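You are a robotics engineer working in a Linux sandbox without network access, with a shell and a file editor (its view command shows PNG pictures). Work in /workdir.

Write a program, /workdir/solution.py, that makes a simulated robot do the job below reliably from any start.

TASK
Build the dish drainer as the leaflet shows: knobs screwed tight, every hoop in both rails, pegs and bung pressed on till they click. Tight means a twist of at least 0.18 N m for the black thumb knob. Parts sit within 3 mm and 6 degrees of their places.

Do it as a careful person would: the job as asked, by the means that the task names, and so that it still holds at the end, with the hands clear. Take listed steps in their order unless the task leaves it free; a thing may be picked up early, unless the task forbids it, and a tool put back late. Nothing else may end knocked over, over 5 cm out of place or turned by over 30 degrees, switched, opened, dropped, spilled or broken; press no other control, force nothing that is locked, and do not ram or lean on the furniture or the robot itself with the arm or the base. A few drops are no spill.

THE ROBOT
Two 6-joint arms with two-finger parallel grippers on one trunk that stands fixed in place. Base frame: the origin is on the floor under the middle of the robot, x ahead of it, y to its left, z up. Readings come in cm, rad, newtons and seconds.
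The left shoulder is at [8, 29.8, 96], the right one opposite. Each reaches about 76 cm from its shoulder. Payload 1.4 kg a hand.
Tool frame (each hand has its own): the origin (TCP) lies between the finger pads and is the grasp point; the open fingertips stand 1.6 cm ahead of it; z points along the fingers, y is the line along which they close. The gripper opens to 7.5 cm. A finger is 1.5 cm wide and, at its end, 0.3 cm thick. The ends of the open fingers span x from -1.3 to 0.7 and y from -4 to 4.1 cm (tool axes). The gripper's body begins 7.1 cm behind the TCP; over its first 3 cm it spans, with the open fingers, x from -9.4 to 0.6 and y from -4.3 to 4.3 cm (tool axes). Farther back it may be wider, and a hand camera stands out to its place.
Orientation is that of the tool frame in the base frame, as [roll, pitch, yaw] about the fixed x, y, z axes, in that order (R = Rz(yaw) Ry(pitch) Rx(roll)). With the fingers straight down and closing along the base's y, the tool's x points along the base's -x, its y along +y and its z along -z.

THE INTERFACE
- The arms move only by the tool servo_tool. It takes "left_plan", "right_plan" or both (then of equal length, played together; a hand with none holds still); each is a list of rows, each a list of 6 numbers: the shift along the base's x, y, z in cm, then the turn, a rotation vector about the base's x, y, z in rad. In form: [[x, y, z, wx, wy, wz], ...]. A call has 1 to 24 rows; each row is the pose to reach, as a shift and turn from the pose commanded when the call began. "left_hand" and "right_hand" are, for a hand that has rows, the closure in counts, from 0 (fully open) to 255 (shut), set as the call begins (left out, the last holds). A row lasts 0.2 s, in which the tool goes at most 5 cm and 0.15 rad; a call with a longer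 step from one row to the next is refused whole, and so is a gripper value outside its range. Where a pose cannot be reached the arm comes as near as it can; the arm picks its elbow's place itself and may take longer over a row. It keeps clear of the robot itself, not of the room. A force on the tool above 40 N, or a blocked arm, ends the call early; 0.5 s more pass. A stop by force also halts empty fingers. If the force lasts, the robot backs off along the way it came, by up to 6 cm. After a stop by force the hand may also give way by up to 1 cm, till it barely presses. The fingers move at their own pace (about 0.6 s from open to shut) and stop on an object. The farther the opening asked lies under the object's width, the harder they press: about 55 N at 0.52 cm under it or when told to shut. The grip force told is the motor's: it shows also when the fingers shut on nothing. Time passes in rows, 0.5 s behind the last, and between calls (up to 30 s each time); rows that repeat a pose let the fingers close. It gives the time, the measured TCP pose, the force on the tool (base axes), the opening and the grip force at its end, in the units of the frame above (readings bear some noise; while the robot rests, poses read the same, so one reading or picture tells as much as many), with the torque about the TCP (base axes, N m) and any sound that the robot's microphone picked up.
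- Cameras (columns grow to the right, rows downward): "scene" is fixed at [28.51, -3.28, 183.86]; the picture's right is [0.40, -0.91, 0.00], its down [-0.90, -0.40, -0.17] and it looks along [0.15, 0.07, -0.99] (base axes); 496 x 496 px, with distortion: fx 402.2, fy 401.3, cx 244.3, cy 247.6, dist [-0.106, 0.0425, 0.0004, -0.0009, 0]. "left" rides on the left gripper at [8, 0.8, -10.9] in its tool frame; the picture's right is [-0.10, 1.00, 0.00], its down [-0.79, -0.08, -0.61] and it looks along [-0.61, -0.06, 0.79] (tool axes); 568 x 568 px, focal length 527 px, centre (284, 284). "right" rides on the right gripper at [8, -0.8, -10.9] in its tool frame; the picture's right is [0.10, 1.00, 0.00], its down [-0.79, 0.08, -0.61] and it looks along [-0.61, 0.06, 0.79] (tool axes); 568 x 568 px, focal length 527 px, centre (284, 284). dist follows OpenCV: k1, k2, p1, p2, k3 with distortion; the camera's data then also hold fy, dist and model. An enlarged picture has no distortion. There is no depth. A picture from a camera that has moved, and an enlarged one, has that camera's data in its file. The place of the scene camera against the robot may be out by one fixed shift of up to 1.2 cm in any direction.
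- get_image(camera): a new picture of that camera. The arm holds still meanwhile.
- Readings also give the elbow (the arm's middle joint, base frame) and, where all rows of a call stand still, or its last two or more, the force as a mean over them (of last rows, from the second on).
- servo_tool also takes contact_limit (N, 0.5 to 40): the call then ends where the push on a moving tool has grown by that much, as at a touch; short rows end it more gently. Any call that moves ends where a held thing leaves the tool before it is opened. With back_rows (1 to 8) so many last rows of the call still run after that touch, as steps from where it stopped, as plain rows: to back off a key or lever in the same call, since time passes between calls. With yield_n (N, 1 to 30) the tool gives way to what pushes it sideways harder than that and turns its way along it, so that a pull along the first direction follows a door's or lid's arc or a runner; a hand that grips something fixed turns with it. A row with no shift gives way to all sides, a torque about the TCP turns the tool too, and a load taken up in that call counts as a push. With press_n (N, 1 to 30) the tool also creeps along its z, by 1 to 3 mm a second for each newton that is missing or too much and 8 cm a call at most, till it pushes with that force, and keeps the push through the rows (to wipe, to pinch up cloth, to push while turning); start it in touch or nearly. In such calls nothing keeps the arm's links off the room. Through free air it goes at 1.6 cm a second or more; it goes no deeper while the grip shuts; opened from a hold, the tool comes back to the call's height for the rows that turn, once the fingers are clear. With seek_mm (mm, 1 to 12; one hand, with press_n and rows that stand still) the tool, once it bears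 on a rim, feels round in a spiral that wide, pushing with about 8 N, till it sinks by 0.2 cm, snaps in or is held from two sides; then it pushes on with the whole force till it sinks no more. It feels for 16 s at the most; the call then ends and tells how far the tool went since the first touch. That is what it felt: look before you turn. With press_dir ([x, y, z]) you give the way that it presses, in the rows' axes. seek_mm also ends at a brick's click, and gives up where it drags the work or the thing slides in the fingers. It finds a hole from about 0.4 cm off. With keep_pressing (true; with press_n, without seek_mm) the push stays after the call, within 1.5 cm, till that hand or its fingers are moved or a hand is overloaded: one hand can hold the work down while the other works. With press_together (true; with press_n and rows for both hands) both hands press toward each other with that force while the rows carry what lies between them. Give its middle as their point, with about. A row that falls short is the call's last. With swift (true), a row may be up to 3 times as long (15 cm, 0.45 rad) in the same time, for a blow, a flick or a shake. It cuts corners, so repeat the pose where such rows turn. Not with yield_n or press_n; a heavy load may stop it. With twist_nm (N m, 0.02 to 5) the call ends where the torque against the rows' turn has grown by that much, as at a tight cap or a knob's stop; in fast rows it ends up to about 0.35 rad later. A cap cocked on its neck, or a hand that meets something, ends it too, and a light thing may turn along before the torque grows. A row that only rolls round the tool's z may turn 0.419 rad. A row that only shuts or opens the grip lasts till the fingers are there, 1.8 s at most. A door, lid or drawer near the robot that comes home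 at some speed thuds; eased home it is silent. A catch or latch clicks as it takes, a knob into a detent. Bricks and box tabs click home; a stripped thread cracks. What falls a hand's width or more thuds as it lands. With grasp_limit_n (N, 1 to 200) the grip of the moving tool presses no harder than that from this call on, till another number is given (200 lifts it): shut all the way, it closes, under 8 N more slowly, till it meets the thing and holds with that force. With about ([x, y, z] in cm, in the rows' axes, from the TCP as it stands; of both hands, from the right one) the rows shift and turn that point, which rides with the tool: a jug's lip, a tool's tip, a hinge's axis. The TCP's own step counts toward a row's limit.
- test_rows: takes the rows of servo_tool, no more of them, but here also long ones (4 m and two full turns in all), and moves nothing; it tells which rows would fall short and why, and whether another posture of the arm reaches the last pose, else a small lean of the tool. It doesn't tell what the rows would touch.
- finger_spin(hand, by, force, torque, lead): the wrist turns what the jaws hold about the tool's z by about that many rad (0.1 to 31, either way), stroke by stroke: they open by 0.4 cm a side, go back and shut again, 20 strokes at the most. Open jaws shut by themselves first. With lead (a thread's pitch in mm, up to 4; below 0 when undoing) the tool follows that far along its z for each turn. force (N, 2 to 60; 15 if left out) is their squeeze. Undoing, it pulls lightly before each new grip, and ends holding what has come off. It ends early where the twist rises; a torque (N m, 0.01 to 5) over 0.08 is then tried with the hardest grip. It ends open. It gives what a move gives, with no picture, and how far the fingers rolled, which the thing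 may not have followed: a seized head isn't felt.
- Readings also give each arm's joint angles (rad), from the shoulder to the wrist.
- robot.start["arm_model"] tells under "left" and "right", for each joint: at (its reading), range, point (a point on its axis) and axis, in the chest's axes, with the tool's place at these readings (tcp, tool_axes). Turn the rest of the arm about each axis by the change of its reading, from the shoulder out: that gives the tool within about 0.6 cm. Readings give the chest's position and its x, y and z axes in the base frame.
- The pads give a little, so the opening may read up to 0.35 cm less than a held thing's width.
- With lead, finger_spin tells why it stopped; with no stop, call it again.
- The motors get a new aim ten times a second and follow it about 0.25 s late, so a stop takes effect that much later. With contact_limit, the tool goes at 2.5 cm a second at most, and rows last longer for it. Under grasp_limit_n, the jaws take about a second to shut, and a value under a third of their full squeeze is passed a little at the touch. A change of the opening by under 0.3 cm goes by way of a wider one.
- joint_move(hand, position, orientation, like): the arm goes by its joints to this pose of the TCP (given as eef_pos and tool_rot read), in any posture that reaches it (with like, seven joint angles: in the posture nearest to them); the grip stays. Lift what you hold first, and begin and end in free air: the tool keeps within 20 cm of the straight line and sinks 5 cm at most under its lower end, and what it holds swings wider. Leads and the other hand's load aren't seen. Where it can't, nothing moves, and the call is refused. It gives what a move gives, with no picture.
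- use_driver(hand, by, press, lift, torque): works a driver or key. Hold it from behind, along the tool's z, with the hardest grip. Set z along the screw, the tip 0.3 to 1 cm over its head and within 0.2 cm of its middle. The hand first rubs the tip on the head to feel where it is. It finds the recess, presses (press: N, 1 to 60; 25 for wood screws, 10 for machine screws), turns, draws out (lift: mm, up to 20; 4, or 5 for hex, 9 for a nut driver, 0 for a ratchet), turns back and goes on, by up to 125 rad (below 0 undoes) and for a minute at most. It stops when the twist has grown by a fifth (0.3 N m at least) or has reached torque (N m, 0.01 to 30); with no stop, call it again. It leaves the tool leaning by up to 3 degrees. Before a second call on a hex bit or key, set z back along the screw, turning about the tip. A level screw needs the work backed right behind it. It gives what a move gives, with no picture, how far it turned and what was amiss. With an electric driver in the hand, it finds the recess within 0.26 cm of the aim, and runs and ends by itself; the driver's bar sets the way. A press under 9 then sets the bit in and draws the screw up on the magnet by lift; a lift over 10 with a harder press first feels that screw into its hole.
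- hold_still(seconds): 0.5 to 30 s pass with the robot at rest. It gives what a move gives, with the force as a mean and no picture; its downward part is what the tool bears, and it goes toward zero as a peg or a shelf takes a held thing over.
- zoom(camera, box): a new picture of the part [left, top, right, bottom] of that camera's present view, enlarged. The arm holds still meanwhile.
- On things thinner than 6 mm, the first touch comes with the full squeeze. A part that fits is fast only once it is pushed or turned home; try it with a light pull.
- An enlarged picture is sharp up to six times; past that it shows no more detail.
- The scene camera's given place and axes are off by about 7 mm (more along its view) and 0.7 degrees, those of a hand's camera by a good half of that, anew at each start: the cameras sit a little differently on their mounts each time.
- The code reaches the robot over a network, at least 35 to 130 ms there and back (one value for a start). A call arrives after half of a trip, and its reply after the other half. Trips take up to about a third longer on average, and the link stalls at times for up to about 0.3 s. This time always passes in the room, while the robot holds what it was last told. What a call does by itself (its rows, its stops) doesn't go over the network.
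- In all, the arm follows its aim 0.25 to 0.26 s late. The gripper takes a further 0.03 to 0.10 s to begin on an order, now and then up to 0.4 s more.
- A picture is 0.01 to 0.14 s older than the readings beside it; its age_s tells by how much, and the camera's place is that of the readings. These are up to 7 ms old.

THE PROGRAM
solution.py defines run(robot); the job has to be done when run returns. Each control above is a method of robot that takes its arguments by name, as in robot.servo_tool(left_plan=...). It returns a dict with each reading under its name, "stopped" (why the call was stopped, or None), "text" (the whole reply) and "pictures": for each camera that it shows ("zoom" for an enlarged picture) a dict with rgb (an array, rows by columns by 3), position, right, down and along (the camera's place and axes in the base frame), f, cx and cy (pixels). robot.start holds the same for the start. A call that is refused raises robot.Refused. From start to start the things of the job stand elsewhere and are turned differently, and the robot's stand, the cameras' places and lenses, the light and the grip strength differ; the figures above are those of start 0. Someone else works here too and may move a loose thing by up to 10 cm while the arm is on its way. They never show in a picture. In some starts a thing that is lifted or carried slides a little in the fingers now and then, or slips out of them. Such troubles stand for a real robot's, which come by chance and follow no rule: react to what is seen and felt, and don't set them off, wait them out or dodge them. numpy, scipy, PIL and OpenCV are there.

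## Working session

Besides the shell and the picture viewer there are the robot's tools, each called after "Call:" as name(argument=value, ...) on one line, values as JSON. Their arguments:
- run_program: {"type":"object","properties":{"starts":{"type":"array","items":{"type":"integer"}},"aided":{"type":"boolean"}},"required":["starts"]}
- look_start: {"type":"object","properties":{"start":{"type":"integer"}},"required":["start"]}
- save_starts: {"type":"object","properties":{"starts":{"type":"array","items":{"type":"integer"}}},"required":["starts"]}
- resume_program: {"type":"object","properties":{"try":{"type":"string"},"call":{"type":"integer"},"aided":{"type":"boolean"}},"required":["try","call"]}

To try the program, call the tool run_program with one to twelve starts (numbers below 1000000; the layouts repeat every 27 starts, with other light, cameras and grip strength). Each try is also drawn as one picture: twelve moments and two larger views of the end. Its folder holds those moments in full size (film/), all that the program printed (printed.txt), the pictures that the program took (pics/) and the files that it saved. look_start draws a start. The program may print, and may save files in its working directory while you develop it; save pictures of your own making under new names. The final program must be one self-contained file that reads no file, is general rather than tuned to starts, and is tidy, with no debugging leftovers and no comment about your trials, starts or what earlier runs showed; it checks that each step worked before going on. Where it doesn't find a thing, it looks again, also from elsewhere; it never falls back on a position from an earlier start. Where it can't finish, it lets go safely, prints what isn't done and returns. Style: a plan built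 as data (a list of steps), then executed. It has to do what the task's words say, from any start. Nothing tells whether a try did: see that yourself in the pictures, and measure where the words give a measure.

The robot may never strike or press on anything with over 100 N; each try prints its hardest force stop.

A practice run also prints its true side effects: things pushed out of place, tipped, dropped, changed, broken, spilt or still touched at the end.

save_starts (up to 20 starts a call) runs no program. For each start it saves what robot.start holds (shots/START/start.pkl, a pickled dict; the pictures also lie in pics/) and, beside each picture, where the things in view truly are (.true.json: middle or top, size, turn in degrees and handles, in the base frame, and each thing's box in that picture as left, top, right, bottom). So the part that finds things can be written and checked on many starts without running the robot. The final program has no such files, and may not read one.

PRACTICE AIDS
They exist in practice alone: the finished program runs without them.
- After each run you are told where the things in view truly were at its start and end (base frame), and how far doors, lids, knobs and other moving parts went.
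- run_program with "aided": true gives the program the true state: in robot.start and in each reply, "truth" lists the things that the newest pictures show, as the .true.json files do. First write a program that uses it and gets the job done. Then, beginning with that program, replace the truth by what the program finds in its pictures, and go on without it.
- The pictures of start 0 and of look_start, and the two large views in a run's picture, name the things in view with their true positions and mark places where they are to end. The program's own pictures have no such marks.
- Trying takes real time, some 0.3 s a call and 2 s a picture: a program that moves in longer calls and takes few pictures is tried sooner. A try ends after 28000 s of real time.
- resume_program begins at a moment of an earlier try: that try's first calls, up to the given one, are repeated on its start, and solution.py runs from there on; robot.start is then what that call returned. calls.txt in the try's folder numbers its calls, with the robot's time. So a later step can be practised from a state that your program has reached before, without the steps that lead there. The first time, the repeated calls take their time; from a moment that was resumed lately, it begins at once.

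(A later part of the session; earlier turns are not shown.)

```bash
cd /workdir && wc -l src/*.py && ls runs | tail -30
```

```text
   157 src/a_geometry.py
   282 src/b_vision.py
   232 src/c_parts.py
   245 src/d_arm.py
   452 src/e_bench.py
   491 src/f_handling.py
   382 src/g_building.py
  2241 total
028_start38
028_start4
028_start40
028_start43
029_start55
029_start56
029_start57
029_start59
029_start60
029_start61
029_start62
029_start64
029_start65
029_start67
029_start69
029_start70
031_start55
032_start55
033_start108
033_start109
033_start56
033_start57
033_start70
033_start86
033_start88
033_start89
033_start91
033_start92
033_start94
033_start96
```

```bash
cd /workdir && cat src/a_geometry.py src/b_vision.py
```

```text
"""Builds the dish drainer of the leaflet with two arms and their hand cameras.

Lengths are in cm and poses are 4 x 4 matrices. The arms first calibrate
themselves on the drainer's base; from then on every part is measured by fitting
its outline to a picture, before it is gripped, in the hand and in its place.
"""
import contextlib
import copy
import itertools
import math
from collections import namedtuple
from functools import cached_property, lru_cache

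import cv2
import numpy as np
from scipy.ndimage import maximum_filter1d
from scipy.optimize import least_squares, linear_sum_assignment
from scipy.spatial import ConvexHull
from scipy.spatial.transform import Rotation

# ---------------------------------------------------------------- geometry

X, Y, Z = np.eye(3)
DEG = np.pi / 180
norm, inv = np.linalg.norm, np.linalg.inv


def rot(vector):
    return cv2.Rodrigues(np.asarray(vector, float))[0]


def rotvec(matrix):
    return cv2.Rodrigues(np.ascontiguousarray(matrix[:3, :3]))[0].ravel()


def pose(position=(0, 0, 0), rotation=np.eye(3)):
    result = np.eye(4)
    result[:3, :3], result[:3, 3] = rotation, position
    return result


def turn(vector, about=(0, 0, 0)):
    """The motion that turns by a rotation vector about a point."""
    rotation = rot(vector)
    return pose(about - rotation @ about, rotation)


def raised(T, height):
    return pose(Z * height) @ T


def backed(tool, distance):
    """The tool moved as straight up as it can go without moving along the closing line."""
    return pose(distance * unit(Z - tool[2, 1] * tool[:3, 1])) @ tool


def apply(T, points):
    return np.asarray(points, float) @ T[:3, :3].T + T[:3, 3]


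def unit(vector):
    return vector / (norm(vector, axis=-1, keepdims=True) + 1e-12)


def angle(a, b):
    return np.arccos(np.clip(unit(a) @ unit(b), -1, 1))


def swing(a, b):
    """The shortest rotation vector that takes direction a to direction b."""
    axis = np.cross(a, b)
    if norm(axis) < 1e-9:
        axis = np.cross(a, X if abs(a[0]) < 0.9 else Y)
    return unit(axis) * angle(a, b)


def change(start, end):
    """Shift and turn, in the outer axes, from one pose to another."""
    return np.r_[end[:3, 3] - start[:3, 3], rotvec(end[:3, :3] @ start[:3, :3].T)]


def changed(T, step):
    return pose(T[:3, 3] + step[:3], rot(step[3:]) @ T[:3, :3])


def between(start, end, shift=4.0, twist=0.14):
    """Evenly spaced poses after start, up to end."""
    step = change(start, end)
    count = int(max(norm(step[:3]) / shift, norm(step[3:]) / twist)) + 1
    return [changed(start, step * k / count) for k in range(1, count + 1)]


def downward(yaw=0.0, pitch=0.0, roll=0.0):
    """Tool axes with the fingers down; pitch leans the tips away from the camera."""
    return rot(Z * yaw * DEG) @ rot(X * roll * DEG) @ rot(Y * (180 - pitch) * DEG)


def circle(radius, z, x=0.0, y=0.0, count=48):
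    a = np.arange(count) * 2 * np.pi / count
    return np.c_[x + radius * np.cos(a), y + radius * np.sin(a), np.full(count, z)]


def grid(middle, half_x, half_y, step):
    xs, ys = (np.arange(-half, half + step / 2, step) for half in (half_x, half_y))
    return middle + np.stack(np.meshgrid(xs, ys, 0, indexing="ij"), -1).reshape(-1, 3)


class Solid:
    """A convex body: the hull of some points, with a coarser hull for quick tests."""

    def __init__(self, points, coarse=None):
        self.points = np.array(points, float)
        hull = ConvexHull(self.points if coarse is None else coarse)
        self.faces = np.unique(hull.equations.round(4), axis=0)
        self.middle = (self.points.min(0) + self.points.max(0)) / 2
        self.half = np.ptp(self.points, axis=0) / 2
        self.radius = norm(self.points - self.middle, axis=1).max()
        self.triangles = hull.points[hull.simplices]

    def distance(self, points):
        """How far points lie outside (negative inside); never too large."""
        return (self.faces[:, :3] @ points.T + self.faces[:, 3:]).max(0)

    def beyond(self, low, high):
        """Whether a face parts the body from the box between two corners."""
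        normals = self.faces[:, :3]
        return (np.minimum(normals * low, normals * high).sum(1) + self.faces[:, 3]).max() > 0

    def crossed(self, eye, points, margin, reach):
        """Which lines of sight meet the body within reach times their length."""
        rate = (points - eye) @ self.faces[:, :3].T + 1e-12
        at = (margin - self.faces[:, :3] @ eye - self.faces[:, 3]) / rate
        enter = np.where(rate < 0, at, 0).max(1)
        leave = np.where(rate > 0, at, np.inf).min(1)
        return np.maximum(enter, 0) < np.minimum(leave, reach)

    def skin(self, spacing):
        """Points spread over the surface."""
        found = [self.triangles.reshape(-1, 3)]
        for corners in self.triangles:
            n = int(norm(corners - np.roll(corners, 1, 0), axis=1).max() / spacing) + 1
            shares = [(i, j, n - i - j) for i in range(n + 1) for j in range(n + 1 - i)]
            found.append(np.array(shares) @ corners / n)
        found = np.vstack(found)
        return found[np.unique(np.floor(found / spacing), axis=0, return_index=True)[1]]


def lathe(profile, x=0.0, y=0.0):
    """A round body from (radius, height) pairs."""
    return Solid(*(np.vstack([circle(r, z, x, y, n) for r, z in profile]) for n in (48, 16)))


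def block(xs, ys, zs):
    along = np.linspace(*ys, int(abs(ys[1] - ys[0]) / 4) + 2)
    return Solid(list(itertools.product(xs, along, zs)))


# ---------------------------------------------------------------- pictures

Fit = namedtuple("Fit", "pose information support count")


def camera_of(picture):
    axes = np.array([picture[name] for name in ("right", "down", "along")]).T
    return pose(picture["position"], Rotation.from_matrix(axes).as_matrix())


class View:
    """A picture with the pose of its camera and the robot's own bodies in it."""

    def __init__(self, picture, camera, hidden_by=(), balance=1.0):
        self.raw, self.balance = picture["rgb"], balance
        self.f = picture["f"]
        self.centre = np.array([picture["cx"], picture["cy"]]) - 0.5
        self.size = np.array(self.raw.shape[1::-1])
        self.camera = camera
        self.hidden_by = list(hidden_by)
        self.cues = {}

    @cached_property
    def rgb(self):
        return cv2.GaussianBlur((self.raw * self.balance).astype(np.float32), (0, 0), 0.7)

    @property
    def eye(self):
        return self.camera[:3, 3]

    def depth(self, points):
        return (points - self.eye) @ self.camera[:3, 2]

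    def project(self, points):
        local = (points - self.eye) @ self.camera[:3, :3]
        return local[..., :2] / np.maximum(local[..., 2:], 0.1) * self.f + self.centre

    def ray(self, pixels):
        flat = (np.asarray(pixels) - self.centre) / self.f
        return flat @ self.camera[:3, :2].T + self.camera[:3, 2]

    def at_height(self, pixels, z):
        ray = self.ray(pixels)
        return self.eye + ray * (z - self.eye[2]) / np.minimum(ray[..., 2:], -1e-3)

    def shows(self, points, border=3):
        pixels = self.project(points)
        return ((pixels > border) & (pixels < self.size - 1 - border)).all(-1)

    def cue(self, name):
        """A picture in which the named material is brighter than its surroundings."""
        if name not in self.cues:
            r, g, b = cv2.split(np.log(self.rgb + 12))
            self.cues[name] = {
                "any": lambda: cv2.merge([r, g, b]),
                "light": lambda: (2 * r + g + b) / 4,
                "dark": lambda: -np.maximum(r, b),
                "wood": lambda: 0.8 * r - 0.6 * b,
                "teal": lambda: g - r - np.maximum(b - g, 0),
                "red": lambda: (r - g) / 2,
                "blue": lambda: (b - r) / 2,
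                "grey": lambda: -abs(r - b) / 2,
            }[name]()
        return self.cues[name]

    def colours(self, points):
        u, v = np.clip(self.project(points).round().astype(int), 0, self.size - 1).T
        return self.rgb[v, u]

    def whitening(self, points):
        """The gains that take the colour cast out of points that are known to be white."""
        seen = self.shows(points) & ~hidden(self.eye, points, self.hidden_by)
        white = np.median(self.colours(points[seen]), axis=0) if seen.any() else np.ones(3)
        return white.mean() / white

    def has_colour(self, name, points):
        """Whether the picture has the colour of the named material at each point."""
        r, g, b = np.log(self.colours(points) + 12).T
        usual = np.log(np.median(self.rgb[:self.size[1] * 2 // 3:8, ::8].max(2)) + 12)
        return self.shows(points, 0) & {
            "wood": (r - b > 0.35) & (r - g < 0.55),
            "teal": (g - r > 0.35) & (b - g < 0.14),
            "red": r - g > 0.65,
            "black": (np.maximum(r, b) < usual - 0.3) & (abs(r - b) < 0.4),
            "steel": abs(r - b) < 0.35,
            None: True,
        }[name]

    def edge_maps(self, cue, reach):
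        """For twelve directions, at half size: whether the cue falls that way within reach."""
        if (cue, reach) not in self.cues:
            image = cv2.GaussianBlur(self.cue(cue), (0, 0), 0.5 + reach / 12)
            du, dv = (cv2.Sobel(image, -1, *order).reshape(*image.shape[:2], -1) / -4
                      for order in ((1, 0), (0, 1)))
            maps = np.zeros((12, *(self.size[::-1] + 1) // 2), np.uint8)
            for k, (c, s, _) in enumerate(circle(1, 0, count=12).tolist()):
                fall, aside = du * c + dv * s, abs(du * s - dv * c).max(2)
                fall = np.maximum((abs(fall) if cue == "any" else fall).max(2) - 1.5 * aside, 0)
                weight = (255 * fall ** 2 / (fall ** 2 + 0.07 ** 2)).astype(np.uint8)
                weight = cv2.dilate(weight, np.ones((2 * reach + 1,) * 2, np.uint8))
                maps[k, 1:-1, 1:-1] = cv2.blur(weight, (reach | 1,) * 2)[::2, ::2][1:-1, 1:-1]
            self.cues[cue, reach] = maps
        return self.cues[cue, reach]

    def unbounded(self):
        """The same camera with no border to its picture and nothing in its way."""
        wide = copy.copy(self)
        wide.centre, wide.size, wide.hidden_by = self.centre + 3000, self.size + 6000, []
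        return wide

    def box_round(self, points, least=0):
        """The square part of the picture that shows the points."""
        pixels = self.project(np.asarray(points))
        side = min(max(np.ptp(pixels, axis=0).max(), least, self.size[0] / 6), self.size.min())
        corner = np.clip((pixels.min(0) + pixels.max(0) - side) / 2, 0, self.size - side).astype(int)
        return [*corner.tolist(), *(corner + int(side)).tolist()]

    def sample(self, image, pixels):
        pixels = pixels.astype(np.float32)
        return cv2.remap(image, pixels[..., 0], pixels[..., 1], cv2.INTER_LINEAR,
                         borderMode=cv2.BORDER_REPLICATE)

    def edges_near(self, cue, pixels, normals, span, keep=4):
        """Offsets along each normal, and weights, of the edges where the cue falls."""
        line = pixels[:, None] + normals[:, None] * np.arange(-span - 2, span + 3)[:, None]
        side = normals[:, None, ::-1] * [1.2, -1.2]
        colour, value = (sum(self.sample(image, line + side * k) for k in (-1, 0, 1)) / 3
                         for image in (self.rgb, self.cue(cue)))
        slope = norm(colour[:, :-2] - colour[:, 2:], axis=2)
        left, mid, right = slope[:, :-2], slope[:, 1:-1], slope[:, 2:]
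        offset = 0.5 * (left - right) / np.minimum(left - 2 * mid + right, -1e-6)
        offset = np.clip(offset, -1, 1) + np.arange(-span, span + 1)
        fall = value[:, 1:-3] - value[:, 3:-1]
        fall = norm(fall, axis=2) / 1.5 if cue == "any" else np.maximum(fall, 0)
        fall = fall * ((mid >= left) & (mid > right))
        weight = fall ** 2 / (fall ** 2 + 0.06 ** 2)
        weight *= fall / (maximum_filter1d(fall, 9, axis=1) + 1e-6)
        best = np.argsort(-weight, axis=1)[:, :keep]
        return np.take_along_axis(offset, best, 1), np.take_along_axis(weight, best, 1)


def hidden(eye, points, bodies, reach=1.0):
    """Which points are covered by bodies, given as (solid, pose, margin)."""
    covered = np.zeros(len(points), bool)
    sight = unit(points - eye)
    for solid, T, margin in bodies:
        to_middle = apply(T, solid.middle) - eye
        off_line = to_middle @ to_middle - (sight @ to_middle) ** 2
        near = (off_line < (solid.radius + margin + 0.1) ** 2) & ~covered
        if near.any():
            back = inv(T)
            covered[near] = solid.crossed(apply(back, eye), apply(back, points[near]),
                                          margin, reach)
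    return covered


def outline(view, points):
    """Samples of the outline of a convex set of points: places and outward normals."""
    points = points[view.depth(points) > 1.5]
    nothing = np.zeros((0, 3)), np.zeros((0, 2))
    if len(points) < 3:
        return nothing
    pixels = view.project(points)
    if (pixels.max(0) < 0).any() or (pixels.min(0) > view.size).any():
        return nothing
    first = cv2.convexHull(pixels.astype(np.float32), returnPoints=False).ravel()
    second = np.roll(first, -1)
    sides = pixels[second] - pixels[first]
    ends = np.r_[0, np.cumsum(norm(sides, axis=1))]
    count = int(2.5 * np.sqrt(ends[-1]) + ends[-1] / 30) + 1
    at = (np.arange(count) + 0.5) * ends[-1] / count
    k = np.searchsorted(ends, at) - 1
    share = (at - ends[k]) / (ends[k + 1] - ends[k])
    a, b = points[first[k]], points[second[k]]
    share = share * view.depth(a) / (share * view.depth(a) + (1 - share) * view.depth(b))
    places = a + (b - a) * share[:, None]
    keep = view.shows(places)
    return places[keep], unit(sides[k][keep, ::-1] * [1, -1])


def edge_evidence(shape, T, frame, spread, views, bodies):
    """For each edge sample: pixels per unit of motion in frame, and the edges near it."""
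    gains, offsets, weights = [np.zeros((0, 6))], [np.zeros((0, 4))], [np.zeros((0, 4))]
    for view in views:
        places, normals, cues = shape.visible_edges(T, view, bodies)
        pixels = view.project(places)
        slope = -(normals * (pixels - view.centre)).sum(1)
        push = np.c_[normals * view.f, slope] / view.depth(places)[:, None]
        push = push @ view.camera[:3, :3].T @ frame[:3, :3]
        gain = np.c_[push, np.cross(apply(inv(frame), places), push)]
        for cue in np.unique(cues):
            mine = cues == cue
            span = int(min(6 + 3 * np.median(norm(gain[mine] * spread, axis=1)), 110))
            offset, weight = view.edges_near(cue, pixels[mine], normals[mine], span)
            gains.append(gain[mine])
            offsets.append(offset)
            weights.append(weight)
    return np.vstack(gains), np.vstack(offsets), np.vstack(weights)


def settle_on_edges(gains, offsets, weights, starts, widths, mean):
    """Pulls each start (in units of the prior) onto the edges; returns the best one."""
    x = starts
    outer = (gains[:, :, None] * gains[:, None]).reshape(-1, 36)
    for width in widths:
        miss = offsets - (x @ gains.T)[..., None]
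        match = weights * np.exp(-0.5 * (miss / width) ** 2)
        share = match / (match.sum(2, keepdims=True) + 0.2) / (2.5 * width) ** 2
        information = (share.sum(2) @ outer).reshape(-1, 6, 6)
        pull = (share * offsets).sum(2) @ gains + mean
        x = np.linalg.solve(information + np.eye(6), pull[..., None])[..., 0]
    best = np.argmax(match.max(2).sum(1) - ((x - mean) ** 2).sum(1))
    return x[best], information[best], match[best].max(1).mean()


def fit(shape, guess, views, spread, bodies=(), frame=None):
    """Moves a shape from a guess onto the edges in the views.

    spread says how far the guess may be off, along and about the axes of frame
    (by default the world's axes at the shape's origin). The support of the result
    is the share of the expected edges that the pictures confirm.
    """
    frame = pose(guess[:3, 3]) if frame is None else frame
    spread = np.array(spread, float) * [1, 1, 1, DEG, DEG, DEG]
    total, T = np.zeros(6), guess
    for scale in (1.0, 0.15, 0.0, 0.0):
        gains, offsets, weights = edge_evidence(shape, T, frame, spread * scale, views, bodies)
        if len(gains) < 12:
            return Fit(guess, np.zeros((6, 6)), 0.0, len(gains))
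        gains = gains * spread
        starts = np.zeros((1, 6))
        if scale:
            starts = np.r_[starts, np.random.default_rng(0).normal(0, 1.2 * scale, (47, 6))]
        widest = max(2.0, 0.5 * scale * np.median(norm(gains, axis=1)))
        widths = np.r_[np.geomspace(widest, 1.0, 9), 1.0]
        x, information, support = settle_on_edges(gains, offsets, weights, starts, widths, -total)
        total += x
        step = x * spread
        T = frame @ pose(step[:3], rot(step[3:])) @ inv(frame) @ T
        frame = frame @ pose(step[:3])
    return Fit(T, information / np.outer(spread, spread), support, len(gains))


def search(shape, view, stances, places, slack, keep=4):
    """The poses, of all stances at all places, whose edges the view confirms best.

    A stance is a pose that is shifted by a place; edges may be off by slack.
    """
    middle = places[norm(places - places.mean(0), axis=1).argmin()]
    reach = int(np.clip(round(slack * view.f / view.depth(middle)), 1, 24))
    bare = view.unbounded()
    shifts = ((places - middle) @ view.camera[:3, :3]).astype(np.float32)
    found = []
    for stance in stances:
        points, normals, cues = shape.visible_edges(pose(middle) @ stance, bare, [])
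        if len(points) < 12:
            continue
        points = ((points - view.eye) @ view.camera[:3, :3]).astype(np.float32)
        ways = np.round(np.arctan2(normals[:, 1], normals[:, 0]) * 6 / np.pi).astype(int) % 12
        tried = np.arange(len(places))
        for count, survivors in ((24, 80), (200, 12)):
            chosen = np.zeros(len(points), bool)
            chosen[np.linspace(0, len(points) - 1, count).astype(int)] = True
            scores = np.zeros(len(tried))
            for cue in np.unique(cues[chosen]):
                mine = chosen & (cues == cue)
                local = points[mine] + shifts[tried, None]
                pixels = local[..., :2] / np.maximum(local[..., 2:], 1) * view.f + view.centre
                u, v = np.moveaxis((np.clip(pixels + 1, 0, view.size - 1) / 2).astype(int), -1, 0)
                scores += view.edge_maps(cue, reach)[ways[mine], v, u].sum(1) / (255 * chosen.sum())
            best = np.argsort(-scores)[:survivors]
            tried, scores = tried[best], scores[best]
        found += [(score, k, stance) for score, k in zip(scores, tried)]
    poses = []
    for _, k, stance in sorted(found, key=lambda entry: -entry[0])[:300]:
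        T = pose(places[k]) @ stance
        steps = (change(T, other) for other in poses)
        if len(poses) < keep and all(norm(s[:3]) > 4 * slack or norm(s[3:]) > 0.7 for s in steps):
            poses.append(T)
    return poses
```

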